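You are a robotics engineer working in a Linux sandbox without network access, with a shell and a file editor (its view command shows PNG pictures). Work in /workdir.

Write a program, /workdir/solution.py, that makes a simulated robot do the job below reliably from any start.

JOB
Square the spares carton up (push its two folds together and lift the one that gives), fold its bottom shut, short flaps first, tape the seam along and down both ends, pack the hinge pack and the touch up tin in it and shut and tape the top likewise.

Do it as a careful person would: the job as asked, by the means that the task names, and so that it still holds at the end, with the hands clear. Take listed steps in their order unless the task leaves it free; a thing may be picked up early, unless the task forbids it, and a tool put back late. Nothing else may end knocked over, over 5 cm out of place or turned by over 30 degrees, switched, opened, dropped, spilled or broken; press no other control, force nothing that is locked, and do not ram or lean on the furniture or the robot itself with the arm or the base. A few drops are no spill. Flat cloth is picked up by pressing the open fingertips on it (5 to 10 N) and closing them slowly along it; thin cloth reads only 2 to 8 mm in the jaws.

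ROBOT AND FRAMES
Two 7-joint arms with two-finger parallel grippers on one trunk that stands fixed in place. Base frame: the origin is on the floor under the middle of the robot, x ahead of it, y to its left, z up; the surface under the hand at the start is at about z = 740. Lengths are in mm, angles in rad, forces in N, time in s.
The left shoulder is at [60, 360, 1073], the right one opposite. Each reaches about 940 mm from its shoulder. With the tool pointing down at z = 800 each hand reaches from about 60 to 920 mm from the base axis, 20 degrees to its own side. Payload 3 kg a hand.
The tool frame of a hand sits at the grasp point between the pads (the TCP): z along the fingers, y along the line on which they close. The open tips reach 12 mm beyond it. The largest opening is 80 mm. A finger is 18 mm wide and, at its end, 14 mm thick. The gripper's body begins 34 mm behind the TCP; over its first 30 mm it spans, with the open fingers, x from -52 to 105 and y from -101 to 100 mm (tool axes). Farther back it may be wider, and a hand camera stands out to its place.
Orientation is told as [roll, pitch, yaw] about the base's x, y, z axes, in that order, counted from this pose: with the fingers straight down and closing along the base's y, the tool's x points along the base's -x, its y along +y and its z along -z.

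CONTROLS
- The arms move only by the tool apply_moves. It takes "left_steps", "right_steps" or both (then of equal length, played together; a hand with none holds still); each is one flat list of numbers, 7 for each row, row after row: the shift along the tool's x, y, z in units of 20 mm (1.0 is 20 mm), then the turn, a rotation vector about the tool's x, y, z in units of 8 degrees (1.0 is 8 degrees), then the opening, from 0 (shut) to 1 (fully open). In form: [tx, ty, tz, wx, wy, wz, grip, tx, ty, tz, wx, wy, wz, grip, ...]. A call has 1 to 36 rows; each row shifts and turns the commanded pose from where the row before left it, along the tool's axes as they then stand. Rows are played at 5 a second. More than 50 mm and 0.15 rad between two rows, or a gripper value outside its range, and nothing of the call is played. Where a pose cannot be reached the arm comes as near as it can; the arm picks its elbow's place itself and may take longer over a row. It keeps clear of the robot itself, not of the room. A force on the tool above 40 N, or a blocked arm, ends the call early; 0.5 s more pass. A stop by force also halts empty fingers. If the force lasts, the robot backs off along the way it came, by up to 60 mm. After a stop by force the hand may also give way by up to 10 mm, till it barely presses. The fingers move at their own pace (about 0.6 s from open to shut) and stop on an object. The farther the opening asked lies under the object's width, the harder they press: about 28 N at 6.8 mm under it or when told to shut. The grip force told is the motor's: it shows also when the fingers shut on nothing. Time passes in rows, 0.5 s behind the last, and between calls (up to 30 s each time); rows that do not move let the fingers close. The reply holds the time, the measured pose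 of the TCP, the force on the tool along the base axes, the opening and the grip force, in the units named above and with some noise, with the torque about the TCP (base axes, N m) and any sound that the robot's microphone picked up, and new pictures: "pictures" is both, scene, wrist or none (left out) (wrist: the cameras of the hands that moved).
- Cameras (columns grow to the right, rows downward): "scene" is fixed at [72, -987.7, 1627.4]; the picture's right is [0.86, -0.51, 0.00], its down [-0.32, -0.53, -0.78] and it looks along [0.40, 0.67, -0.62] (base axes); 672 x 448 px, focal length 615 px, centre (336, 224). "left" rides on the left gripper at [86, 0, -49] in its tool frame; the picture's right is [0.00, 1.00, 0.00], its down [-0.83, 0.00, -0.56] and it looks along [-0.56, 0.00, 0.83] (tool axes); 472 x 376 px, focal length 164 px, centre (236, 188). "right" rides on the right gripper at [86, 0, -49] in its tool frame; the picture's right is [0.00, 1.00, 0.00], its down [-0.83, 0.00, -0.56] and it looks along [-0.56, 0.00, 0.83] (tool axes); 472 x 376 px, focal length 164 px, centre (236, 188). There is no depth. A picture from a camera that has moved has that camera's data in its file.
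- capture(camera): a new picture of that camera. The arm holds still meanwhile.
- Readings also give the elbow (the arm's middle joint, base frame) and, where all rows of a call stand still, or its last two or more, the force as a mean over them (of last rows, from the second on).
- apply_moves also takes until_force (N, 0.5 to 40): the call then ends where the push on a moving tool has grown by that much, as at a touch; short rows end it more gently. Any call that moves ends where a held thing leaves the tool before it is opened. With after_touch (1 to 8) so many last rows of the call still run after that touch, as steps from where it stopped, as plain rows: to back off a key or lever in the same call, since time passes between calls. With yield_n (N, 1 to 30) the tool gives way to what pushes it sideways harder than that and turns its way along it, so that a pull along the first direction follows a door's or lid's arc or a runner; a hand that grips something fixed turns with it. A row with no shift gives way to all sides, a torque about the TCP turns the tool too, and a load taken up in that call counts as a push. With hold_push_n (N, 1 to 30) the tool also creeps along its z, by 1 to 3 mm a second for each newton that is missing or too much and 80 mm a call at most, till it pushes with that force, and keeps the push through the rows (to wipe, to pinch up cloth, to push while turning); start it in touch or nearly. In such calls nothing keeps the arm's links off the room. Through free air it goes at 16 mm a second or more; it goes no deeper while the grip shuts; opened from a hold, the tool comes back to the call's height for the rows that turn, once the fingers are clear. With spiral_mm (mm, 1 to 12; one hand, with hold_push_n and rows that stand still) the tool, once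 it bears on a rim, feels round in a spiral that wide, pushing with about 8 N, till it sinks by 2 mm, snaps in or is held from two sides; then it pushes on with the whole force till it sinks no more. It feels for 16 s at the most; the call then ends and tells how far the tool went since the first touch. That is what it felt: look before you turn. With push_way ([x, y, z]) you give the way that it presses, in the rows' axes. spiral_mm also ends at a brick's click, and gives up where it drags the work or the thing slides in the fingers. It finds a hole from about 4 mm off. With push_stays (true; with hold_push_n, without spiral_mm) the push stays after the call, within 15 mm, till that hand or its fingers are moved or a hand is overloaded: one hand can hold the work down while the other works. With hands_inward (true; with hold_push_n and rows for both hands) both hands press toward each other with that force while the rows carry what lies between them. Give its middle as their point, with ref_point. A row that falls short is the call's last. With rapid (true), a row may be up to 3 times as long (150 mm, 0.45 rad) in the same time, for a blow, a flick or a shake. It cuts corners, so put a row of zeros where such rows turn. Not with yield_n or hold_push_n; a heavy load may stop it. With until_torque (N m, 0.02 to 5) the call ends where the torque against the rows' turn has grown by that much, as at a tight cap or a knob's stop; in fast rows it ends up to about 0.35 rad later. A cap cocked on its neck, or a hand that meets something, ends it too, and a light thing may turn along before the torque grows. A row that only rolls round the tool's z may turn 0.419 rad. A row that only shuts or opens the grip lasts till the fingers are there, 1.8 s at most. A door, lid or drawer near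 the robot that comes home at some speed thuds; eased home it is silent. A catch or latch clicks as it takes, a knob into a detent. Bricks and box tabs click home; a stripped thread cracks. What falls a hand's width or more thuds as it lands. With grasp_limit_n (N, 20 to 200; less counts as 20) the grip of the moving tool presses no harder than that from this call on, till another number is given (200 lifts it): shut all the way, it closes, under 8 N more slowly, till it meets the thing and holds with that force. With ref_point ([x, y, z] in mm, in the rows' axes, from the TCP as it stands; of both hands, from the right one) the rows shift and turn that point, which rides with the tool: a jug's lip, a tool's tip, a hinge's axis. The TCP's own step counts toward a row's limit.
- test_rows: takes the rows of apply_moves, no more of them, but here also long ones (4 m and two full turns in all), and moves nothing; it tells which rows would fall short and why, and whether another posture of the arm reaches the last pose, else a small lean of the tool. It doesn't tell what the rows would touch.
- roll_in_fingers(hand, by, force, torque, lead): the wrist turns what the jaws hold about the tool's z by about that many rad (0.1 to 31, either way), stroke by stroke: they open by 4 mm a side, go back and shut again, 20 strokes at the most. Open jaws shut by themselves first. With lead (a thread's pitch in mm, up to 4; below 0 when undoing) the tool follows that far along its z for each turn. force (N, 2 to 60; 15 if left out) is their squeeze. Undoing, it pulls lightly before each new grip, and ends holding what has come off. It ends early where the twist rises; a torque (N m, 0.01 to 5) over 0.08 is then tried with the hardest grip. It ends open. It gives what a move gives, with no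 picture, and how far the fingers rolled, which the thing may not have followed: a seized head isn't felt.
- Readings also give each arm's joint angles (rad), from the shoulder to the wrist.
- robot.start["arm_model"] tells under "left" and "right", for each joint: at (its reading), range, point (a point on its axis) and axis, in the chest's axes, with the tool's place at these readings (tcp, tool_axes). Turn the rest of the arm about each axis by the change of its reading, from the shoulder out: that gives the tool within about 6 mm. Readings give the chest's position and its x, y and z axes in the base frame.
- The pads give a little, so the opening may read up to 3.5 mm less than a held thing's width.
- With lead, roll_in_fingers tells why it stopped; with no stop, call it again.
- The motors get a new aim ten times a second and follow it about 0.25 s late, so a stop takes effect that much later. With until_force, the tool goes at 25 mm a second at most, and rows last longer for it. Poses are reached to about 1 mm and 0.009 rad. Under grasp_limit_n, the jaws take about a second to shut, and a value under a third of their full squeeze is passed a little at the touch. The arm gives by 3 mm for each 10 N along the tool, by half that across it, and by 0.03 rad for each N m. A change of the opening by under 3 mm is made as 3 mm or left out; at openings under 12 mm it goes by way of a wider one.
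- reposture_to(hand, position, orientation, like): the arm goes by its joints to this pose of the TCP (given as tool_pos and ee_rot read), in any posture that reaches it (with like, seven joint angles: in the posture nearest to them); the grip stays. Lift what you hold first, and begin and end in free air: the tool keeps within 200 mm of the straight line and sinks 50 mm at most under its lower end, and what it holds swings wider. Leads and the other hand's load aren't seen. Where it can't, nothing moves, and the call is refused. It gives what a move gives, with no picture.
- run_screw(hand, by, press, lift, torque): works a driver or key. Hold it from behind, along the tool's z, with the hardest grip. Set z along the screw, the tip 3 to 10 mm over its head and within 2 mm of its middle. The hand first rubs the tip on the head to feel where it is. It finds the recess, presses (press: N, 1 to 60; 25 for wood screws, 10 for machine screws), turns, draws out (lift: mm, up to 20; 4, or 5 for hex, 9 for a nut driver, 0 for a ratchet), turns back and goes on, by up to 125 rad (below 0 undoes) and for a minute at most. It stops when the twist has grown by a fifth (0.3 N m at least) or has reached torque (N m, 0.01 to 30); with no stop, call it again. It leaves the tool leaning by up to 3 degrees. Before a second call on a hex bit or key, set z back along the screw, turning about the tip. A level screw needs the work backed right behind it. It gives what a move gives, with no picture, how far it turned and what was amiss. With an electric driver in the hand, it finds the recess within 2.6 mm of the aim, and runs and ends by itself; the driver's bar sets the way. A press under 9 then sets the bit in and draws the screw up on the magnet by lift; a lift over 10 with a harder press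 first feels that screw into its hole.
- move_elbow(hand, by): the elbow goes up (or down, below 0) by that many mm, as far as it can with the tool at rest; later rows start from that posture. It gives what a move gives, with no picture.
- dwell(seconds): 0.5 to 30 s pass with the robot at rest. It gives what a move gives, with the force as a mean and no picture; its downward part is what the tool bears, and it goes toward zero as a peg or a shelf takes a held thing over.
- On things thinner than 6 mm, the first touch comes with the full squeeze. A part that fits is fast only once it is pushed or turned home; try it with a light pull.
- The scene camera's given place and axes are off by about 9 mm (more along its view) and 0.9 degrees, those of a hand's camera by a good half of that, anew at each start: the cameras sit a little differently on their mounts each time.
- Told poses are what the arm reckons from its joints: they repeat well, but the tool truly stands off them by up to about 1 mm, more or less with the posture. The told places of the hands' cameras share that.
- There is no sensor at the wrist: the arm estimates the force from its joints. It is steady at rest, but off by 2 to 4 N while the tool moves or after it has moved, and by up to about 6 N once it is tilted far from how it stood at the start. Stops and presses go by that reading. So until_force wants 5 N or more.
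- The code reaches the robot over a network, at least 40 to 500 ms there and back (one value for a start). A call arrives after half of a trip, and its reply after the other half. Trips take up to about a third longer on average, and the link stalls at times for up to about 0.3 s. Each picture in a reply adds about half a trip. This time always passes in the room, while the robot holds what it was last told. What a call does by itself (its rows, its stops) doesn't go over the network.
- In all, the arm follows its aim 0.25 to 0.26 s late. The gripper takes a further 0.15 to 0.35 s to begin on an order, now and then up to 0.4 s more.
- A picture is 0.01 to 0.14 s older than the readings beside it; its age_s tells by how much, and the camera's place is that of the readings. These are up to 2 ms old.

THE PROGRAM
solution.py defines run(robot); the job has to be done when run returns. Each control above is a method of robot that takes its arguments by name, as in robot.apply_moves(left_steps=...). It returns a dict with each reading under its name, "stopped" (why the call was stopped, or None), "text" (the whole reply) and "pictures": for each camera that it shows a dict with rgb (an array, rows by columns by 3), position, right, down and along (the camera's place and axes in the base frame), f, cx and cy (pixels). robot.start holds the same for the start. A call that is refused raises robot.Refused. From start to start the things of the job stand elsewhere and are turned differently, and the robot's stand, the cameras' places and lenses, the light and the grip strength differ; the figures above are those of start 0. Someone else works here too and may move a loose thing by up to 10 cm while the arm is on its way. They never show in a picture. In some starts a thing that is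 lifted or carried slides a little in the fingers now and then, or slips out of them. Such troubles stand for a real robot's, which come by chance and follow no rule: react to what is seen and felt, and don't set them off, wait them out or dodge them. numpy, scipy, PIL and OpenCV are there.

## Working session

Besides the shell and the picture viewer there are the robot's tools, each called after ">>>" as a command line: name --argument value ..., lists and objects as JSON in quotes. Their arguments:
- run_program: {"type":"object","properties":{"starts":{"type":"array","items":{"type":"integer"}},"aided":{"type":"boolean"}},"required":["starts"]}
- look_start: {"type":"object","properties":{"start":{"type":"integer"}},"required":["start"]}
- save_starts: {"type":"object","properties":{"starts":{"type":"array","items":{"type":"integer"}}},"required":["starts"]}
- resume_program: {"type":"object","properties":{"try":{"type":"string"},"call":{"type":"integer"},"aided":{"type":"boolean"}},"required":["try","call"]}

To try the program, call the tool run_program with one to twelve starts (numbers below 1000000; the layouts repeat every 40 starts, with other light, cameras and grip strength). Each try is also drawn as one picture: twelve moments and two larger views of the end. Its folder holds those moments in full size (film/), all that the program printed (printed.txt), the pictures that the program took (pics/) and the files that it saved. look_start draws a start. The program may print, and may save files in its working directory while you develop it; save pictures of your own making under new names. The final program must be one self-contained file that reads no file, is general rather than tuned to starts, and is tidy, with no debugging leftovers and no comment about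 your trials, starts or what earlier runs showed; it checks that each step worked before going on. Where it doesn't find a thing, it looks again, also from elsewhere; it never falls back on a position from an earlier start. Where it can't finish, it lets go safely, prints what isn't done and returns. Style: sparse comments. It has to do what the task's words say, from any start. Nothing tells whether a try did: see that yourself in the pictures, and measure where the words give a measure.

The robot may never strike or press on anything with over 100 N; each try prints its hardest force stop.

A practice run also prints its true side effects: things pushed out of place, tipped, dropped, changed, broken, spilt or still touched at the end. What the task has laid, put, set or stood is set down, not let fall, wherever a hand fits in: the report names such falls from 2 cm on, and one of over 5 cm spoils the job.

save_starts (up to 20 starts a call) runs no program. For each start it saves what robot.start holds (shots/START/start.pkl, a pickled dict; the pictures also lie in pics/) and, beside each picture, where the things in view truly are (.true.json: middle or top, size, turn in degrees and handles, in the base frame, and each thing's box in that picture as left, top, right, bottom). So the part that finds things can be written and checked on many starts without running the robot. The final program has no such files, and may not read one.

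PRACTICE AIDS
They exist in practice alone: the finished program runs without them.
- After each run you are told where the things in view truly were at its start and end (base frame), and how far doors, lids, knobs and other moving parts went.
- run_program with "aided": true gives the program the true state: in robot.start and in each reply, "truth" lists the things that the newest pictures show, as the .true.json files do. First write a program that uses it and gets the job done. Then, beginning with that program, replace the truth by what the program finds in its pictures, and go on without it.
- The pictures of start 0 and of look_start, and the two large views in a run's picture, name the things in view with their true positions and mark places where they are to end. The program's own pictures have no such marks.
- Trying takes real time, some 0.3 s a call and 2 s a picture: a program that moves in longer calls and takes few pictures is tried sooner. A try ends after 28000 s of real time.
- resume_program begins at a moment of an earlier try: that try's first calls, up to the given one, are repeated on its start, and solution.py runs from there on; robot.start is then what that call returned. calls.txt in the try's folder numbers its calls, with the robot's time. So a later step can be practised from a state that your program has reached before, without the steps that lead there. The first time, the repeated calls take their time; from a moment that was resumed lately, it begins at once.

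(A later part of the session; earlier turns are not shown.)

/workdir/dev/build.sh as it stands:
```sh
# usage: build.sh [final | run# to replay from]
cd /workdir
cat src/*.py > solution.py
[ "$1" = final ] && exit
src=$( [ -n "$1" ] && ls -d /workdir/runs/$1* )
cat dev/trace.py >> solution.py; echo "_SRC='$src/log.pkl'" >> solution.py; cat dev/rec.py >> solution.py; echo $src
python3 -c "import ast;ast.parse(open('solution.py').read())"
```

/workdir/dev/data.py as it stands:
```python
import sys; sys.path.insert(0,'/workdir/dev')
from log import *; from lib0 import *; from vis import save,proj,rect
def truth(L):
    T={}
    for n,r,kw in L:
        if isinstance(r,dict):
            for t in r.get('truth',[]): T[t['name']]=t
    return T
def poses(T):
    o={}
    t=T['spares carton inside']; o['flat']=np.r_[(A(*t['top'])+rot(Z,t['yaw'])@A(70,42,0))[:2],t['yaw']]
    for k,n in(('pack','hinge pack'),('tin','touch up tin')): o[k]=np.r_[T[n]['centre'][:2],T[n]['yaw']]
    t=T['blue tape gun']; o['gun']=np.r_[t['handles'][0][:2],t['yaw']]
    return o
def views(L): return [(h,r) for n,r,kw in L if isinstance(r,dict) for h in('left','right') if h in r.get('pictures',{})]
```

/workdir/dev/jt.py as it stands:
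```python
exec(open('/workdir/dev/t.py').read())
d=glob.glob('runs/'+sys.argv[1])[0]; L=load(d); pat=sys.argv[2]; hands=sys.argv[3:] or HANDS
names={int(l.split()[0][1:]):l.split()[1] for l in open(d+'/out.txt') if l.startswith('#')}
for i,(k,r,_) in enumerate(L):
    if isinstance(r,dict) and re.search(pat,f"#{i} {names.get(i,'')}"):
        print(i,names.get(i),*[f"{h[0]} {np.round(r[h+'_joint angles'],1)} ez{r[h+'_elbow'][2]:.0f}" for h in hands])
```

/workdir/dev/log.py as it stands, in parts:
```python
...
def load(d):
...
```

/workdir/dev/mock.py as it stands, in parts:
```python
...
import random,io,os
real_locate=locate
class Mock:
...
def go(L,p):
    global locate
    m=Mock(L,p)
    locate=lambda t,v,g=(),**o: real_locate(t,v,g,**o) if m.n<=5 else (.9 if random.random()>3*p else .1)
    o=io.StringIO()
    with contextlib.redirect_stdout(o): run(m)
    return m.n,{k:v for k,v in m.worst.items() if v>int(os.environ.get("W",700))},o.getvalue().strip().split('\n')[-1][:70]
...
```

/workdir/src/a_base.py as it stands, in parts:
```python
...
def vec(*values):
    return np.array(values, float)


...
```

>>> run_program --starts '[19,20,22]' --aided true

```text
start 19: the program ran to its end; ended at 951 s after 348 calls; force stops 0; side effects: none; picture: runs/060_start19/film.png
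truly, at the start (base frame, mm): spares carton middle [563.0, -92.0, 742.0], turned -63.0 degrees; hinge pack middle [641.0, 195.0, 760.0], turned -57.0 degrees; spares carton inside top [525.0, -112.0, 813.0], turned -63.0 degrees; touch up tin middle [797.0, 85.0, 769.0], turned 41.0 degrees; circuit breaker middle [635.0, 375.0, 778.0], turned -90.0 degrees; circuit breaker middle [635.0, 425.0, 778.0], turned -90.0 degrees; circuit breaker middle [765.0, 390.0, 778.0], turned -90.0 degrees; spares carton back bottom flap middle [552.0, -255.0, 751.0], turned to 0.0 degrees (shut 90.0, open 0.0); thumb screw middle [535.0, 460.0, 758.0], turned -90.0 degrees; spares carton back wall middle [626.0, -217.0, 751.0], turned to 178.0 degrees (shut 90.0, open 0.0); spares carton right bottom flap middle [569.0, -280.0, 744.0], turned to -0.0 degrees (shut 90.0, open 0.0); fault current switch middle [635.0, 490.0, 778.0], turned -90.0 degrees; spares carton right wall middle [640.0, -244.0, 744.0], turned to 2.0 degrees (shut 90.0, open 0.0); circuit breaker middle [765.0, 440.0, 778.0], turned -90.0 degrees; spares carton front bottom flap middle [488.0, -131.0, 742.0], turned to 0.0 degrees (shut 90.0, open 0.0); spares carton left bottom flap middle [478.0, -102.0, 748.0], turned to 0.0 degrees (shut 90.0, open 0.0)
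truly, at the end (base frame, mm): spares carton middle [595.0, 48.0, 790.0], turned 0.0 degrees; spares carton back top flap middle [595.0, -60.0, 838.0], turned to 90.3 degrees (shut 90.0, open 0.0); spares carton front top flap middle [595.0, 12.0, 838.0], turned to 90.3 degrees (shut 90.0, open 0.0); spares carton left top flap middle [529.0, -24.0, 834.0], turned to 90.0 degrees (shut 90.0, open 0.0); spares carton right top flap middle [661.0, -24.0, 834.0], turned to 90.0 degrees (shut 90.0, open 0.0); spares carton back wall middle [595.0, -96.0, 790.0], turned to 90.2 degrees (shut 90.0, open 0.0); spares carton left wall middle [493.0, -24.0, 790.0], turned to 89.8 degrees (shut 90.0, open 0.0); spares carton right wall middle [697.0, -24.0, 790.0], turned to 89.8 degrees (shut 90.0, open 0.0); circuit breaker middle [635.0, 375.0, 778.0], turned -90.0 degrees; circuit breaker middle [635.0, 425.0, 778.0], turned -90.0 degrees; spares carton leaflet middle [964.0, -209.0, 873.0], turned -86.0 degrees; circuit breaker middle [765.0, 390.0, 778.0], turned -90.0 degrees; thumb screw middle [535.0, 460.0, 758.0], turned -90.0 degrees
truly, parts that move: spares carton back bottom flap turns from 90 (shut) to 0 (open) degrees: 0 at the start, 0 to 90.4 on the way, 90 at the end; spares carton back wall turns from 90 (shut) to 0 (open) degrees: 178 at the start, 77 to 178 on the way, 90.2 at the end; spares carton right bottom flap turns from 90 (shut) to 0 (open) degrees: -0 at the start, -0.1 to 93.8 on the way, 89.7 at the end; spares carton right wall turns from 90 (shut) to 0 (open) degrees: 2 at the start, 2 to 103 on the way, 89.8 at the end; spares carton front bottom flap turns from 90 (shut) to 0 (open) degrees: 0 at the start, 0 to 90.3 on the way, 90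 at the end; spares carton left bottom flap turns from 90 (shut) to 0 (open) degrees: 0 at the start, 0 to 93.6 on the way, 89.7 at the end; spares carton left wall turns from 90 (shut) to 0 (open) degrees: 2 at the start, 2 to 103 on the way, 89.8 at the end; spares carton back top flap turns from 90 (shut) to 0 (open) degrees: 0 at the start, -67 to 90.3 on the way, 90.3 at the end

start 20: the program ran to its end; ended at 829 s after 305 calls; force stops 0; side effects: none; picture: runs/060_start20/film.png
truly, at the start (base frame, mm): hinge pack middle [584.0, 80.0, 760.0], turned 14.0 degrees; spares carton inside top [620.0, -129.0, 813.0], turned -123.0 degrees; touch up tin middle [716.0, 128.0, 769.0], turned 151.0 degrees; circuit breaker middle [635.0, 325.0, 778.0], turned -90.0 degrees; circuit breaker middle [635.0, 375.0, 778.0], turned -90.0 degrees; thumb screw middle [535.0, 410.0, 758.0], turned -90.0 degrees; spares carton right bottom flap middle [497.0, -252.0, 744.0], turned to -0.0 degrees (shut 90.0, open 0.0); spares carton back bottom flap middle [510.0, -224.0, 751.0], turned to 0.0 degrees (shut 90.0, open 0.0); spares carton right wall middle [564.0, -295.0, 744.0], turned to 2.0 degrees (shut 90.0, open 0.0); spares carton back wall middle [580.0, -269.0, 751.0], turned to 178.0 degrees (shut 90.0, open 0.0); fault current switch middle [635.0, 440.0, 778.0], turned -90.0 degrees; circuit breaker middle [765.0, 340.0, 778.0], turned -90.0 degrees; spares carton right top flap middle [632.0, -338.0, 744.0], turned to -0.0 degrees (shut 90.0, open 0.0); spares carton back top flap middle [651.0, -314.0, 751.0], turned to 0.0 degrees (shut 90.0, open 0.0); circuit breaker middle [765.0, 390.0, 778.0], turned -90.0 degrees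; circuit breaker middle [765.0, 440.0, 778.0], turned -90.0 degrees
truly, at the end (base frame, mm): spares carton middle [594.0, 45.0, 790.0], turned 1.0 degrees; spares carton back top flap middle [596.0, -63.0, 838.0], turned to 90.3 degrees (shut 90.0, open 0.0); spares carton front top flap middle [595.0, 9.0, 838.0], turned to 90.3 degrees (shut 90.0, open 0.0); spares carton left top flap middle [529.0, -28.0, 834.0], turned to 90.0 degrees (shut 90.0, open 0.0); spares carton right top flap middle [662.0, -27.0, 834.0], turned to 90.0 degrees (shut 90.0, open 0.0); spares carton back wall middle [596.0, -99.0, 790.0], turned to 90.3 degrees (shut 90.0, open 0.0); spares carton left wall middle [494.0, -28.0, 790.0], turned to 89.7 degrees (shut 90.0, open 0.0); spares carton right wall middle [697.0, -26.0, 790.0], turned to 89.7 degrees (shut 90.0, open 0.0); circuit breaker middle [635.0, 325.0, 778.0], turned -90.0 degrees; circuit breaker middle [635.0, 375.0, 778.0], turned -90.0 degrees; circuit breaker middle [765.0, 340.0, 778.0], turned -90.0 degrees; spares carton leaflet middle [947.0, -187.0, 873.0], turned -80.0 degrees; thumb screw middle [535.0, 410.0, 758.0], turned -90.0 degrees; circuit breaker middle [765.0, 390.0, 778.0], turned -90.0 degrees; fault current switch middle [635.0, 440.0, 778.0], turned -90.0 degrees
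truly, parts that move: spares carton right bottom flap turns from 90 (shut) to 0 (open) degrees: -0 at the start, -0 to 93.9 on the way, 89.7 at the end; spares carton back bottom flap turns from 90 (shut) to 0 (open) degrees: 0 at the start, 0 to 90.3 on the way, 90 at the end; spares carton right wall turns from 90 (shut) to 0 (open) degrees: 2 at the start, 2 to 99.7 on the way, 89.7 at the end; spares carton back wall turns from 90 (shut) to 0 (open) degrees: 178 at the start, 80.3 to 178 on the way, 90.3 at the end; spares carton right top flap turns from 90 (shut) to 0 (open) degrees: -0 at the start, -0.1 to 93.1 on the way, 90 at the end; spares carton back top flap turns from 90 (shut) to 0 (open) degrees: 0 at the start, -66.7 to 90.3 on the way, 90.3 at the end; spares carton front bottom flap turns from 90 (shut) to 0 (open) degrees: 0 at the start, 0 to 90.3 on the way, 90 at the end; spares carton left bottom flap turns from 90 (shut) to 0 (open) degrees: 0 at the start, 0 to 93.7 on the way, 89.7 at the end

start 22: the program ran to its end; ended at 794 s after 322 calls; force stops 0; side effects: none; picture: runs/060_start22/film.png
truly, at the start (base frame, mm): spares carton middle [602.0, -20.0, 742.0], turned -71.0 degrees; hinge pack middle [588.0, 150.0, 760.0], turned -117.0 degrees; spares carton inside top [562.0, -34.0, 813.0], turned -71.0 degrees; touch up tin middle [741.0, 137.0, 769.0], turned -17.0 degrees; spares carton back bottom flap middle [569.0, -180.0, 751.0], turned to 0.0 degrees (shut 90.0, open 0.0); spares carton back wall middle [648.0, -152.0, 751.0], turned to 178.0 degrees (shut 90.0, open 0.0); spares carton back top flap middle [727.0, -125.0, 751.0], turned to 0.0 degrees (shut 90.0, open 0.0); blue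 tape gun middle [695.0, -430.0, 769.0], turned -1.0 degrees; spares carton front bottom flap middle [523.0, -48.0, 742.0], turned to 0.0 degrees (shut 90.0, open 0.0); spares carton left wall middle [592.0, 8.0, 748.0], turned to 2.0 degrees (shut 90.0, open 0.0); spares carton left bottom flap middle [516.0, -18.0, 748.0], turned to 0.0 degrees (shut 90.0, open 0.0); circuit breaker middle [685.0, 425.0, 778.0], turned -90.0 degrees; thumb screw middle [585.0, 510.0, 758.0], turned -90.0 degrees; spares carton left top flap middle [667.0, 35.0, 748.0], turned to 0.0 degrees (shut 90.0, open 0.0); spares carton front top flap middle [681.0, 7.0, 742.0], turned to 0.0 degrees (shut 90.0, open 0.0); circuit breaker middle [685.0, 475.0, 778.0], turned -90.0 degrees
truly, at the end (base frame, mm): spares carton middle [594.0, 41.0, 790.0], turned 1.0 degrees; spares carton back top flap middle [595.0, -67.0, 838.0], turned to 90.3 degrees (shut 90.0, open 0.0); spares carton front top flap middle [594.0, 6.0, 838.0], turned to 90.3 degrees (shut 90.0, open 0.0); spares carton left top flap middle [529.0, -31.0, 834.0], turned to 89.9 degrees (shut 90.0, open 0.0); spares carton right top flap middle [661.0, -30.0, 834.0], turned to 89.9 degrees (shut 90.0, open 0.0); spares carton back wall middle [596.0, -102.0, 790.0], turned to 90.2 degrees (shut 90.0, open 0.0); spares carton left wall middle [493.0, -32.0, 790.0], turned to 89.8 degrees (shut 90.0, open 0.0); blue tape gun middle [697.0, -434.0, 769.0], turned 0.0 degrees; circuit breaker middle [685.0, 425.0, 778.0], turned -90.0 degrees
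truly, parts that move: spares carton back bottom flap turns from 90 (shut) to 0 (open) degrees: 0 at the start, -0.1 to 90.3 on the way, 90 at the end; spares carton back wall turns from 90 (shut) to 0 (open) degrees: 178 at the start, 76.8 to 178 on the way, 90.2 at the end; spares carton back top flap turns from 90 (shut) to 0 (open) degrees: 0 at the start, -65.1 to 90.3 on the way, 90.3 at the end; spares carton front bottom flap turns from 90 (shut) to 0 (open) degrees: 0 at the start, 0 to 90.3 on the way, 90 at the end; spares carton left wall turns from 90 (shut) to 0 (open) degrees: 2 at the start, 2 to 103.2 on the way, 89.8 at the end; spares carton left bottom flap turns from 90 (shut) to 0 (open) degrees: 0 at the start, 0 to 93.4 on the way, 89.7 at the end; spares carton left top flap turns from 90 (shut) to 0 (open) degrees: 0 at the start, -0.8 to 93.3 on the way, 89.9 at the end; spares carton front top flap turns from 90 (shut) to 0 (open) degrees: 0 at the start, -65.9 to 90.3 on the way, 90.3 at the end
```

```bash
cd /workdir; sed -i 's/^real_locate=locate/real_locate=locate; real_fit=fit/; s/^    global locate/    global locate,fit/; s/^    o=io.StringIO()/    fit=lambda *a: real_fit(*a) if m.n<=5 else [.9]\n    o=io.StringIO()/' dev/mock.py; N=2 python3 dev/mock.py; python3 dev/sum.py 060; grep -A1 raise_elbow runs/060_start19/out.txt | cut -c1-150; python3 dev/jt.py 060_start19 'raise_elbow'; cat > dev/moved.py <<'E'
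exec(open('/workdir/dev/t.py').read())
for a in sys.argv[1:]:
  for d in sorted(glob.glob('runs/'+a+'*')):
    L=load(d); names={int(l.split()[0][1:]):l.split()[1] for l in open(d+'/out.txt') if l.startswith('#')}; last=None; o=[]
    for i,(k,r,_) in enumerate(L):
        for t in r.get('truth',[]) if isinstance(r,dict) else []:
            if t['name']=='spares carton leaflet':
                p=vec(*t['centre'])
                if last is None: last=p
                if np.linalg.norm(p-last)>1.5: o.append(f"#{i} {names.get(i)} {p-last}"); last=p
    print(d[5:],*o)
E
python3 dev/moved.py 060 059
```

```text
049_start15 279 {'views': 711, 'pick': 711, 'set_aside': 706, 'turn_seam_ahead': 712} The carton is packed, and shut and taped at both ends.
317 Stopped, as stopped in row 2 (left hand): the force on the tool passed
387 The carton is packed, and shut and taped at both ends.
060_start19 #348 raise_elbow:590 t950 lay39 F(23, '#151 lay:1114') pack q0.48 e2.0 tin q0.56 e1.7 gun q0.54 e1.8 carton q0.82 e2.0
      #14 set_aside:828 t40 stopped in row 3 (left hand): the held thing left the tool; 
      #14 Could not set aside: the hand is empty.
      #27 set_aside:827 t76 stopped in row 4 (left hand): the held thing left the tool; 
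      #27 Could not set aside: the hand is empty.
      #205 put_in:1214 t557 stopped in row 5 (left hand): the held thing left the tool; 
      #205 Could not put in: the hand is empty.
      #234 put_in:1216 t635 heardstopped in row 3 (left hand): the held thing left the t
      #234 Could not put in: the hand is empty.
060_start20 #305 raise_elbow:590 t829 lay37 F(25, '#75 fold_long_flaps:1037') pack q0.68 e2.2 tin q0.65 e1.7 gun q0.65 e2.4 carton q0.80 e1.4
      #190 Could not put in: the hand is empty.
060_start22 #322 raise_elbow:590 t794 lay43 F(22, '#68 fold_long_flaps:1037') pack q0.57 e2.3 tin q0.58 e1.5 gun q0.53 e1.9 carton q0.77 e2.6
      #180 put_in:1216 t428 heardstopped in row 9 (left hand): the held thing left the t
      #180 Could not put in: the hand is empty.
      #260 take_gun:866 t650 stopped in row 9 (right hand): the held thing left the tool;
      #260 Could not take gun: the hand is empty.
#82 raise_elbow:590 t220 L[632 80 1045] F[-0 0 -0] R[632 -169 1044] F[-1 1 -1] lw=76 
#83 tip_up:995 t223 L[459 -70 962] F[1 2 -1] R[560 -335 1060] F[0 2 -1] lw=76 
--
#176 raise_elbow:590 t481 L[594 97 1056] F[0 -0 0] R[595 -155 1056] F[-1 2 0] bbf=90 fbf=90 lbf=90 lw=90 rbf=90 
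#177 lay_on_end:1176 t484 L[553 106 965] F[-0 2 0] R[552 -163 965] F[-0 1 -1] bbf=90 fbf=90 lbf=90 lw=90 rbf=90 
--
#193 raise_elbow:590 t527 L[596 90 1054] F[2 1 -0] R[595 -160 1056] F[-0 1 0] bbf=90 fbf=90 lbf=90 lw=90 rbf=90 
#194 spread_long_flaps:1196 t530 L[596 18 897] F[0 1 1] R[594 -89 897] F[-0 1 -1] bbf=90 fbf=90 lbf=90 lw=90 rbf=90 
--
#293 raise_elbow:590 t819 L[594 90 1048] F[0 3 -0] R[595 -160 1049] F[-1 1 -0] bbf=90 btf=35 fbf=90 ftf=38 lbf=90 ltf=86 lw=90 rbf=90 rtf=85 
#294 take_gun:852 t822 R[560 -335 1061] F[0 3 -0] bbf=90 btf=35 fbf=90 ftf=38 lbf=90 ltf=86 lw=90 rbf=90 rtf=85 
--
#348 raise_elbow:590 t950 L[593 102 1027] F[-0 1 -1] R[593 -148 1024] F[2 0 1] bbf=90 btf=90 fbf=90 ftf=90 lbf=90 ltf=90 lw=90 rbf=90 rtf=90 
The carton is packed, and shut and taped at both ends.
82 raise_elbow:590 l [ 0.5  0.3  0.   1.8 -0.   1.1 -1.1] ez1352 r [ 0.2  0.2  0.1  1.9 -0.   1.1 -1.2] ez1368
176 raise_elbow:590 l [ 0.4  0.2  0.1  1.9 -0.   1.1 -1.1] ez1373 r [ 0.3  0.1  0.1  2.  -0.   1.1 -1.2] ez1380
193 raise_elbow:590 l [ 0.4  0.2  0.1  1.9 -0.   1.1 -1.1] ez1371 r [ 0.3  0.1  0.1  2.  -0.   1.1 -1.2] ez1381
293 raise_elbow:590 l [ 0.4  0.2  0.1  1.9 -0.   1.1 -1.1] ez1370 r [ 0.4  0.1 -0.   2.   0.   1.  -1.2] ez1381
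348 raise_elbow:590 l [ 0.4  0.2  0.1  2.  -0.   1.  -1.1] ez1370 r [ 0.2  0.1  0.2  2.  -0.   1.  -1.2] ez1376
060_start19
060_start20
060_start22
059_start1
059_start11
059_start12
059_start13
059_start14
059_start19 #101 hover:772 [5. 4. 0.]
059_start3
059_start5
059_start6
059_start7
059_start8
059_start9
```

```bash
cd /workdir && sh dev/build.sh final; cp solution.py keep/v060.py; sh dev/build.sh
```

```text
(no output)
```

>>> run_program --starts '[24,25,26,27,28,29,30,31,32,33,34,37]' --aided true

```text
start 24: the program ran to its end; ended at 910 s after 368 calls; force stops 1, the hardest at 42 N; side effects: none; picture: runs/061_start24/film.png
truly, at the start (base frame, mm): hinge pack middle [588.0, 167.0, 760.0], turned -112.0 degrees; spares carton inside top [664.0, -85.0, 813.0], turned -108.0 degrees; touch up tin middle [776.0, 142.0, 769.0], turned 51.0 degrees; spares carton back bottom flap middle [582.0, -206.0, 751.0], turned to 0.0 degrees (shut 90.0, open 0.0); spares carton right bottom flap middle [576.0, -236.0, 744.0], turned to -0.0 degrees (shut 90.0, open 0.0); spares carton right wall middle [652.0, -260.0, 744.0], turned to 2.0 degrees (shut 90.0, open 0.0); spares carton back wall middle [662.0, -231.0, 751.0], turned to 178.0 degrees (shut 90.0, open 0.0); spares carton front bottom flap middle [624.0, -73.0, 742.0], turned to 0.0 degrees (shut 90.0, open 0.0); spares carton left bottom flap middle [637.0, -45.0, 748.0], turned to 0.0 degrees (shut 90.0, open 0.0); spares carton right top flap middle [729.0, -284.0, 744.0], turned to -0.0 degrees (shut 90.0, open 0.0); spares carton back top flap middle [741.0, -257.0, 751.0], turned to 0.0 degrees (shut 90.0, open 0.0); circuit breaker middle [635.0, 375.0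, 778.0], turned -90.0 degrees; spares carton left wall middle [713.0, -69.0, 748.0], turned to 2.0 degrees (shut 90.0, open 0.0); blue tape gun middle [659.0, -496.0, 769.0], turned 10.0 degrees; circuit breaker middle [635.0, 425.0, 778.0], turned -90.0 degrees; thumb screw middle [535.0, 460.0, 758.0], turned -90.0 degrees
truly, at the end (base frame, mm): spares carton middle [595.0, 41.0, 790.0], turned 1.0 degrees; spares carton back top flap middle [597.0, -67.0, 838.0], turned to 90.3 degrees (shut 90.0, open 0.0); spares carton front top flap middle [595.0, 6.0, 838.0], turned to 90.3 degrees (shut 90.0, open 0.0); spares carton left top flap middle [530.0, -32.0, 834.0], turned to 90.0 degrees (shut 90.0, open 0.0); spares carton right top flap middle [662.0, -30.0, 834.0], turned to 90.0 degrees (shut 90.0, open 0.0); spares carton back wall middle [597.0, -102.0, 790.0], turned to 90.2 degrees (shut 90.0, open 0.0); spares carton left wall middle [494.0, -32.0, 790.0], turned to 89.8 degrees (shut 90.0, open 0.0); spares carton right wall middle [698.0, -29.0, 790.0], turned to 89.8 degrees (shut 90.0, open 0.0); circuit breaker middle [635.0, 375.0, 778.0], turned -90.0 degrees; circuit breaker middle [635.0, 425.0, 778.0], turned -90.0 degrees; circuit breaker middle [765.0, 390.0, 778.0], turned -90.0 degrees; blue tape gun middle [665.0, -499.0, 769.0], turned 10.0 degrees; spares carton leaflet middle [989.0, -190.0, 873.0], turned -90.0 degrees
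truly, parts that move: spares carton back bottom flap turns from 90 (shut) to 0 (open) degrees: 0 at the start, -0.2 to 90.3 on the way, 90 at the end; spares carton right bottom flap turns from 90 (shut) to 0 (open) degrees: -0 at the start, -0 to 93.6 on the way, 89.7 at the end; spares carton right wall turns from 90 (shut) to 0 (open) degrees: 2 at the start, 2 to 102.3 on the way, 89.8 at the end; spares carton back wall turns from 90 (shut) to 0 (open) degrees: 178 at the start, 77.7 to 178 on the way, 90.2 at the end; spares carton front bottom flap turns from 90 (shut) to 0 (open) degrees: 0 at the start, 0 to 90.2 on the way, 90 at the end; spares carton left bottom flap turns from 90 (shut) to 0 (open) degrees: 0 at the start, 0 to 92.8 on the way, 89.7 at the end; spares carton right top flap turns from 90 (shut) to 0 (open) degrees: -0 at the start, -0 to 93.7 on the way, 90 at the end; spares carton back top flap turns from 90 (shut) to 0 (open) degrees: 0 at the start, -66.8 to 90.3 on the way, 90.3 at the end

start 25: the program ran to its end; ended at 734 s after 300 calls; force stops 0; side effects: none; picture: runs/061_start25/film.png
truly, at the start (base frame, mm): spares carton middle [684.0, -104.0, 742.0], turned -95.0 degrees; hinge pack middle [599.0, 107.0, 760.0], turned 94.0 degrees; spares carton inside top [642.0, -101.0, 813.0], turned -95.0 degrees; touch up tin middle [712.0, 72.0, 769.0], turned -53.0 degrees; spares carton back bottom flap middle [589.0, -237.0, 751.0], turned to 0.0 degrees (shut 90.0, open 0.0); spares carton right bottom flap middle [590.0, -267.0, 744.0], turned to -0.0 degrees (shut 90.0, open 0.0); circuit breaker middle [635.0, 325.0, 778.0], turned -90.0 degrees; spares carton back wall middle [672.0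, -244.0, 751.0], turned to 178.0 degrees (shut 90.0, open 0.0); spares carton right wall middle [670.0, -274.0, 744.0], turned to 2.0 degrees (shut 90.0, open 0.0); circuit breaker middle [765.0, 340.0, 778.0], turned -90.0 degrees; spares carton front bottom flap middle [600.0, -97.0, 742.0], turned to 0.0 degrees (shut 90.0, open 0.0); circuit breaker middle [635.0, 375.0, 778.0], turned -90.0 degrees; spares carton left bottom flap middle [607.0, -68.0, 748.0], turned to 0.0 degrees (shut 90.0, open 0.0); circuit breaker middle [765.0, 390.0, 778.0], turned -90.0 degrees; fault current switch middle [635.0, 440.0, 778.0], turned -90.0 degrees; spares carton right top flap middle [750.0, -280.0, 744.0], turned to -0.0 degrees (shut 90.0, open 0.0)
truly, at the end (base frame, mm): spares carton middle [594.0, 45.0, 790.0], turned 0.0 degrees; spares carton back top flap middle [594.0, -63.0, 838.0], turned to 90.3 degrees (shut 90.0, open 0.0); spares carton front top flap middle [594.0, 10.0, 838.0], turned to 90.3 degrees (shut 90.0, open 0.0); spares carton left top flap middle [528.0, -27.0, 834.0], turned to 90.0 degrees (shut 90.0, open 0.0); spares carton right top flap middle [660.0, -26.0, 834.0], turned to 90.0 degrees (shut 90.0, open 0.0); spares carton back wall middle [594.0, -98.0, 790.0], turned to 90.2 degrees (shut 90.0, open 0.0); spares carton left wall middle [492.0, -27.0, 790.0], turned to 89.8 degrees (shut 90.0, open 0.0); spares carton right wall middle [696.0, -26.0, 790.0], turned to 89.8 degrees (shut 90.0, open 0.0); circuit breaker middle [635.0, 325.0, 778.0], turned -90.0 degrees; circuit breaker middle [635.0, 375.0, 778.0], turned -90.0 degrees; spares carton leaflet middle [928.0, -213.0, 873.0], turned -98.0 degrees; circuit breaker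 middle [765.0, 340.0, 778.0], turned -90.0 degrees; thumb screw middle [535.0, 410.0, 758.0], turned -90.0 degrees; circuit breaker middle [765.0, 390.0, 778.0], turned -90.0 degrees; fault current switch middle [635.0, 440.0, 778.0], turned -90.0 degrees
truly, parts that move: spares carton back bottom flap turns from 90 (shut) to 0 (open) degrees: 0 at the start, 0 to 90.3 on the way, 90 at the end; spares carton right bottom flap turns from 90 (shut) to 0 (open) degrees: -0 at the start, -0 to 94 on the way, 89.7 at the end; spares carton back wall turns from 90 (shut) to 0 (open) degrees: 178 at the start, 76.1 to 178 on the way, 90.2 at the end; spares carton right wall turns from 90 (shut) to 0 (open) degrees: 2 at the start, 2 to 103.9 on the way, 89.8 at the end; spares carton front bottom flap turns from 90 (shut) to 0 (open) degrees: 0 at the start, 0 to 90.3 on the way, 90 at the end; spares carton left bottom flap turns from 90 (shut) to 0 (open) degrees: 0 at the start, 0 to 93.2 on the way, 89.7 at the end; spares carton right top flap turns from 90 (shut) to 0 (open) degrees: -0 at the start, -0 to 93.4 on the way, 90 at the end; spares carton left wall turns from 90 (shut) to 0 (open) degrees: 2 at the start, 2 to 103.9 on the way, 89.8 at the end

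start 26: the program ran to its end; ended at 773 s after 289 calls; force stops 0; side effects: none; picture: runs/061_start26/film.png
truly, at the start (base frame, mm): hinge pack middle [536.0, 194.0, 760.0], turned -163.0 degrees; spares carton inside top [565.0, -87.0, 813.0], turned -100.0 degrees; touch up tin middle [807.0, 166.0, 769.0], turned 114.0 degrees; spares carton back bottom flap middle [500.0, -218.0, 751.0], turned to 0.0 degrees (shut 90.0, open 0.0); spares carton right bottom flap middle [499.0, -249.0, 744.0], turned to -0.0 degrees (shut 90.0, open 0.0); spares carton back wall middle [583.0, -232.0, 751.0], turned to 178.0 degrees (shut 90.0, open 0.0); spares carton front bottom flap middle [523.0, -80.0, 742.0], turned to 0.0 degrees (shut 90.0, open 0.0); spares carton right wall middle [578.0, -262.0, 744.0], turned to 2.0 degrees (shut 90.0, open 0.0); spares carton left bottom flap middle [532.0, -51.0, 748.0], turned to 0.0 degrees (shut 90.0, open 0.0); spares carton left wall middle [611.0, -65.0, 748.0], turned to 2.0 degrees (shut 90.0, open 0.0); spares carton back top flap middle [666.0, -246.0, 751.0], turned to 0.0 degrees (shut 90.0, open 0.0); spares carton right top flap middle [657.0, -275.0, 744.0], turned to -0.0 degrees (shut 90.0, open 0.0); spares carton front top flap middle [689.0, -108.0, 742.0], turned to 0.0 degrees (shut 90.0, open 0.0); spares carton left top flap middle [690.0, -78.0, 748.0], turned to 0.0 degrees (shut 90.0, open 0.0); circuit breaker middle [635.0, 425.0, 778.0], turned -90.0 degrees; circuit breaker middle [635.0, 475.0, 778.0], turned -90.0 degrees
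truly, at the end (base frame, mm): spares carton middle [596.0, 49.0, 790.0], turned -1.0 degrees; spares carton front top flap middle [595.0, 14.0, 838.0], turned to 90.3 degrees (shut 90.0, open 0.0); spares carton back top flap middle [595.0, -59.0, 838.0], turned to 90.3 degrees (shut 90.0, open 0.0); spares carton left top flap middle [529.0, -22.0, 834.0], turned to 90.0 degrees (shut 90.0, open 0.0); spares carton right top flap middle [661.0, -23.0, 834.0], turned to 90.0 degrees (shut 90.0, open 0.0); spares carton back wall middle [595.0, -94.0, 790.0], turned to 90.2 degrees (shut 90.0, open 0.0); spares carton left wall middle [493.0, -22.0, 790.0], turned to 89.8 degrees (shut 90.0, open 0.0); spares carton right wall middle [697.0, -24.0, 790.0], turned to 89.8 degrees (shut 90.0, open 0.0); blue tape gun middle [688.0, -443.0, 769.0], turned 9.0 degrees; circuit breaker middle [635.0, 425.0, 778.0], turned -90.0 degrees; spares carton leaflet middle [1002.0, -153.0, 873.0], turned -91.0 degrees
truly, parts that move: spares carton back bottom flap turns from 90 (shut) to 0 (open) degrees: 0 at the start, 0 to 90.3 on the way, 90 at the end; spares carton right bottom flap turns from 90 (shut) to 0 (open) degrees: -0 at the start, -0 to 94.1 on the way, 89.7 at the end; spares carton back wall turns from 90 (shut) to 0 (open) degrees: 178 at the start, 80.4 to 178 on the way, 90.2 at the end; spares carton front bottom flap turns from 90 (shut) to 0 (open) degrees: 0 at the start, 0 to 90.3 on the way, 90 at the end; spares carton right wall turns from 90 (shut) to 0 (open) degrees: 2 at the start, 2 to 99.6 on the way, 89.8 at the end; spares carton left bottom flap turns from 90 (shut) to 0 (open) degrees: 0 at the start, 0 to 93.6 on the way, 89.7 at the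 end; spares carton left wall turns from 90 (shut) to 0 (open) degrees: 2 at the start, 2 to 99.6 on the way, 89.8 at the end; spares carton back top flap turns from 90 (shut) to 0 (open) degrees: 0 at the start, -66.1 to 90.3 on the way, 90.3 at the end

start 27: the program ran to its end; ended at 691 s after 291 calls; force stops 0; side effects: none; picture: runs/061_start27/film.png
truly, at the start (base frame, mm): spares carton middle [581.0, 22.0, 742.0], turned -82.0 degrees; hinge pack middle [709.0, 173.0, 760.0], turned -28.0 degrees; spares carton inside top [540.0, 16.0, 813.0], turned -82.0 degrees; touch up tin middle [813.0, 167.0, 769.0], turned 137.0 degrees; spares carton back top flap middle [684.0, -105.0, 751.0], turned to 0.0 degrees (shut 90.0, open 0.0); spares carton back wall middle [601.0, -117.0, 751.0], turned to 178.0 degrees (shut 90.0, open 0.0); spares carton back bottom flap middle [518.0, -128.0, 751.0], turned to 0.0 degrees (shut 90.0, open 0.0); spares carton front top flap middle [664.0, 34.0, 742.0], turned to 0.0 degrees (shut 90.0, open 0.0); spares carton left top flap middle [656.0, 63.0, 748.0], turned to 0.0 degrees (shut 90.0, open 0.0); spares carton left wall middle [577.0, 52.0, 748.0], turned to 2.0 degrees (shut 90.0, open 0.0); blue tape gun middle [694.0, -421.0, 769.0], turned 7.0 degrees; spares carton left bottom flap middle [498.0, 41.0, 748.0], turned to 0.0 degrees (shut 90.0, open 0.0); spares carton front bottom flap middle [498.0, 10.0, 742.0], turned to 0.0 degrees (shut 90.0, open 0.0); circuit breaker middle [685.0, 475.0, 778.0], turned -90.0 degrees; thumb screw middle [585.0, 560.0, 758.0], turned -90.0 degrees; circuit breaker middle [685.0, 525.0, 778.0], turned -90.0 degrees
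truly, at the end (base frame, mm): spares carton middle [596.0, 38.0, 790.0], turned -1.0 degrees; spares carton back top flap middle [594.0, -70.0, 838.0], turned to 90.3 degrees (shut 90.0, open 0.0); spares carton front top flap middle [595.0, 2.0, 838.0], turned to 90.3 degrees (shut 90.0, open 0.0); spares carton left top flap middle [529.0, -33.0, 834.0], turned to 90.0 degrees (shut 90.0, open 0.0); spares carton right top flap middle [661.0, -36.0, 834.0], turned to 90.0 degrees (shut 90.0, open 0.0); spares carton back wall middle [593.0, -106.0, 790.0], turned to 90.2 degrees (shut 90.0, open 0.0); spares carton left wall middle [493.0, -32.0, 790.0], turned to 89.8 degrees (shut 90.0, open 0.0); spares carton right wall middle [696.0, -36.0, 790.0], turned to 89.8 degrees (shut 90.0, open 0.0); blue tape gun middle [695.0, -417.0, 769.0], turned 6.0 degrees
truly, parts that move: spares carton back top flap turns from 90 (shut) to 0 (open) degrees: 0 at the start, -67.4 to 90.3 on the way, 90.3 at the end; spares carton back wall turns from 90 (shut) to 0 (open) degrees: 178 at the start, 75.1 to 178 on the way, 90.2 at the end; spares carton back bottom flap turns from 90 (shut) to 0 (open) degrees: 0 at the start, 0 to 90.3 on the way, 90 at the end; spares carton front top flap turns from 90 (shut) to 0 (open) degrees: 0 at the start, -66.9 to 90.3 on the way, 90.3 at the end; spares carton left top flap turns from 90 (shut) to 0 (open) degrees: 0 at the start, -0.7 to 93.2 on the way, 90 at the end; spares carton left wall turns from 90 (shut) to 0 (open) degrees: 2 at the start, 2 to 104.9 on the way, 89.8 at the end; spares carton left bottom flap turns from 90 (shut) to 0 (open) degrees: 0 at the start, 0 to 93.4 on the way, 89.7 at the end; spares carton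 front bottom flap turns from 90 (shut) to 0 (open) degrees: 0 at the start, 0 to 90.3 on the way, 90 at the end

start 28: the program ran to its end; ended at 690 s after 271 calls; force stops 0; side effects: none; picture: runs/061_start28/film.png
truly, at the start (base frame, mm): spares carton middle [650.0, 40.0, 742.0], turned -90.0 degrees; hinge pack middle [551.0, 187.0, 760.0], turned -65.0 degrees; spares carton inside top [608.0, 40.0, 813.0], turned -90.0 degrees; touch up tin middle [751.0, 304.0, 769.0], turned 113.0 degrees; spares carton back wall middle [650.0, -100.0, 751.0], turned to 178.0 degrees (shut 90.0, open 0.0); spares carton back top flap middle [734.0, -100.0, 751.0], turned to 0.0 degrees (shut 90.0, open 0.0); spares carton back bottom flap middle [566.0, -100.0, 751.0], turned to 0.0 degrees (shut 90.0, open 0.0); blue tape gun middle [659.0, -346.0, 769.0], turned 10.0 degrees; spares carton front top flap middle [734.0, 40.0, 742.0], turned to 0.0 degrees (shut 90.0, open 0.0); spares carton left wall middle [650.0, 70.0, 748.0], turned to 2.0 degrees (shut 90.0, open 0.0); spares carton left top flap middle [730.0, 70.0, 748.0], turned to 0.0 degrees (shut 90.0, open 0.0); spares carton front bottom flap middle [566.0, 40.0, 742.0], turned to 0.0 degrees (shut 90.0, open 0.0); spares carton left bottom flap middle [570.0, 70.0, 748.0], turned to 0.0 degrees (shut 90.0, open 0.0); spares carton leaflet middle [989.0, -40.0, 873.0], turned -90.0 degrees; circuit breaker middle [635.0, 525.0, 778.0], turned -90.0 degrees; circuit breaker middle [635.0, 575.0, 778.0], turned -90.0 degrees
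truly, at the end (base frame, mm): spares carton middle [594.0, 50.0, 790.0], turned 1.0 degrees; spares carton back top flap middle [596.0, -58.0, 838.0], turned to 90.3 degrees (shut 90.0, open 0.0); spares carton front top flap middle [595.0, 14.0, 838.0], turned to 90.3 degrees (shut 90.0, open 0.0); spares carton left top flap middle [529.0, -23.0, 834.0], turned to 90.0 degrees (shut 90.0, open 0.0); spares carton right top flap middle [662.0, -21.0, 834.0], turned to 90.0 degrees (shut 90.0, open 0.0); spares carton back wall middle [597.0, -94.0, 790.0], turned to 90.2 degrees (shut 90.0, open 0.0); spares carton left wall middle [494.0, -24.0, 790.0], turned to 89.8 degrees (shut 90.0, open 0.0); blue tape gun middle [662.0, -342.0, 769.0], turned 10.0 degrees; spares carton leaflet middle [989.0, -40.0, 873.0], turned -90.0 degrees
truly, parts that move: spares carton back wall turns from 90 (shut) to 0 (open) degrees: 178 at the start, 78.5 to 178 on the way, 90.2 at the end; spares carton back top flap turns from 90 (shut) to 0 (open) degrees: 0 at the start, -66.3 to 90.3 on the way, 90.3 at the end; spares carton back bottom flap turns from 90 (shut) to 0 (open) degrees: 0 at the start, 0 to 90.3 on the way, 90 at the end; spares carton front top flap turns from 90 (shut) to 0 (open) degrees: 0 at the start, -66.4 to 90.3 on the way, 90.3 at the end; spares carton left wall turns from 90 (shut) to 0 (open) degrees: 2 at the start, 2 to 101.5 on the way, 89.8 at the end; spares carton left top flap turns from 90 (shut) to 0 (open) degrees: 0 at the start, -0.5 to 93 on the way, 90 at the end; spares carton front bottom flap turns from 90 (shut) to 0 (open) degrees: 0 at the start, 0 to 90.3 on the way, 90 at the end; spares carton left bottom flap turns from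 90 (shut) to 0 (open) degrees: 0 at the start, 0 to 93.7 on the way, 89.7 at the end

start 29: the program ran to its end; ended at 676 s after 285 calls; force stops 0; side effects: none; picture: runs/061_start29/film.png
truly, at the start (base frame, mm): spares carton middle [700.0, -60.0, 742.0], turned -90.0 degrees; hinge pack middle [658.0, 96.0, 760.0], turned 132.0 degrees; spares carton inside top [658.0, -60.0, 813.0], turned -90.0 degrees; touch up tin middle [598.0, 198.0, 769.0], turned 156.0 degrees; spares carton back bottom flap middle [616.0, -200.0, 751.0], turned to 0.0 degrees (shut 90.0, open 0.0); spares carton back wall middle [700.0, -200.0, 751.0], turned to 178.0 degrees (shut 90.0, open 0.0); spares carton front bottom flap middle [616.0, -60.0, 742.0], turned to 0.0 degrees (shut 90.0, open 0.0); spares carton left bottom flap middle [620.0, -30.0, 748.0], turned to 0.0 degrees (shut 90.0, open 0.0); circuit breaker middle [685.0, 425.0, 778.0], turned -90.0 degrees; spares carton back top flap middle [784.0, -200.0, 751.0], turned to 0.0 degrees (shut 90.0, open 0.0); spares carton left wall middle [700.0, -30.0, 748.0], turned to 2.0 degrees (shut 90.0, open 0.0); blue tape gun middle [709.0, -446.0, 769.0], turned 10.0 degrees; circuit breaker middle [685.0, 475.0, 778.0], turned -90.0 degrees; thumb screw middle [585.0, 510.0, 758.0], turned -90.0 degrees; spares carton front top flap middle [784.0, -60.0, 742.0], turned to 0.0 degrees (shut 90.0, open 0.0); spares carton left top flap middle [780.0, -30.0, 748.0], turned to 0.0 degrees (shut 90.0, open 0.0)
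truly, at the end (base frame, mm): spares carton middle [595.0, 26.0, 790.0], turned 0.0 degrees; spares carton back top flap middle [596.0, -82.0, 838.0], turned to 90.3 degrees (shut 90.0, open 0.0); spares carton front top flap middle [595.0, -9.0, 838.0], turned to 90.3 degrees (shut 90.0, open 0.0); spares carton left top flap middle [529.0, -46.0, 834.0], turned to 90.0 degrees (shut 90.0, open 0.0); spares carton right top flap middle [662.0, -45.0, 834.0], turned to 90.0 degrees (shut 90.0, open 0.0); spares carton back wall middle [596.0, -117.0, 790.0], turned to 90.1 degrees (shut 90.0, open 0.0); spares carton left wall middle [494.0, -46.0, 790.0], turned to 89.9 degrees (shut 90.0, open 0.0); spares carton right wall middle [697.0, -45.0, 790.0], turned to 89.9 degrees (shut 90.0, open 0.0); blue tape gun middle [708.0, -446.0, 769.0], turned 10.0 degrees; circuit breaker middle [685.0, 425.0, 778.0], turned -90.0 degrees
truly, parts that move: spares carton back bottom flap turns from 90 (shut) to 0 (open) degrees: 0 at the start, 0 to 90.3 on the way, 90 at the end; spares carton back wall turns from 90 (shut) to 0 (open) degrees: 178 at the start, 76.1 to 178 on the way, 90.1 at the end; spares carton front bottom flap turns from 90 (shut) to 0 (open) degrees: 0 at the start, 0 to 90.2 on the way, 90 at the end; spares carton left bottom flap turns from 90 (shut) to 0 (open) degrees: 0 at the start, 0 to 93.8 on the way, 89.7 at the end; spares carton back top flap turns from 90 (shut) to 0 (open) degrees: 0 at the start, -67.6 to 90.3 on the way, 90.3 at the end; spares carton left wall turns from 90 (shut) to 0 (open) degrees: 2 at the start, 2 to 103.9 on the way, 89.9 at the end; spares carton front top flap turns from 90 (shut) to 0 (open) degrees: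 0 at the start, -67.5 to 90.3 on the way, 90.3 at the end; spares carton left top flap turns from 90 (shut) to 0 (open) degrees: 0 at the start, -1 to 93.7 on the way, 90 at the end

start 30: the program ran to its end; ended at 696 s after 296 calls; force stops 0; side effects: none; picture: runs/061_start30/film.png
truly, at the start (base frame, mm): spares carton middle [579.0, -120.0, 742.0], turned -72.0 degrees; hinge pack middle [742.0, 22.0, 760.0], turned 31.0 degrees; spares carton inside top [539.0, -134.0, 813.0], turned -72.0 degrees; touch up tin middle [856.0, 69.0, 769.0], turned -145.0 degrees; spares carton back bottom flap middle [543.0, -279.0, 751.0], turned to 0.0 degrees (shut 90.0, open 0.0); spares carton right bottom flap middle [556.0, -307.0, 744.0], turned to -0.0 degrees (shut 90.0, open 0.0); circuit breaker middle [635.0, 325.0, 778.0], turned -90.0 degrees; spares carton back wall middle [623.0, -253.0, 751.0], turned to 178.0 degrees (shut 90.0, open 0.0); spares carton right wall middle [632.0, -282.0, 744.0], turned to 2.0 degrees (shut 90.0, open 0.0); circuit breaker middle [635.0, 375.0, 778.0], turned -90.0 degrees; spares carton front bottom flap middle [499.0, -147.0, 742.0], turned to 0.0 degrees (shut 90.0, open 0.0); spares carton left bottom flap middle [494.0, -117.0, 748.0], turned to 0.0 degrees (shut 90.0, open 0.0); thumb screw middle [535.0, 410.0, 758.0], turned -90.0 degrees; spares carton back top flap middle [702.0, -227.0, 751.0], turned to 0.0 degrees (shut 90.0, open 0.0); spares carton left wall middle [569.0, -92.0, 748.0], turned to 2.0 degrees (shut 90.0, open 0.0); spares carton right top flap middle [708.0, -257.0, 744.0], turned to -0.0 degrees (shut 90.0, open 0.0)
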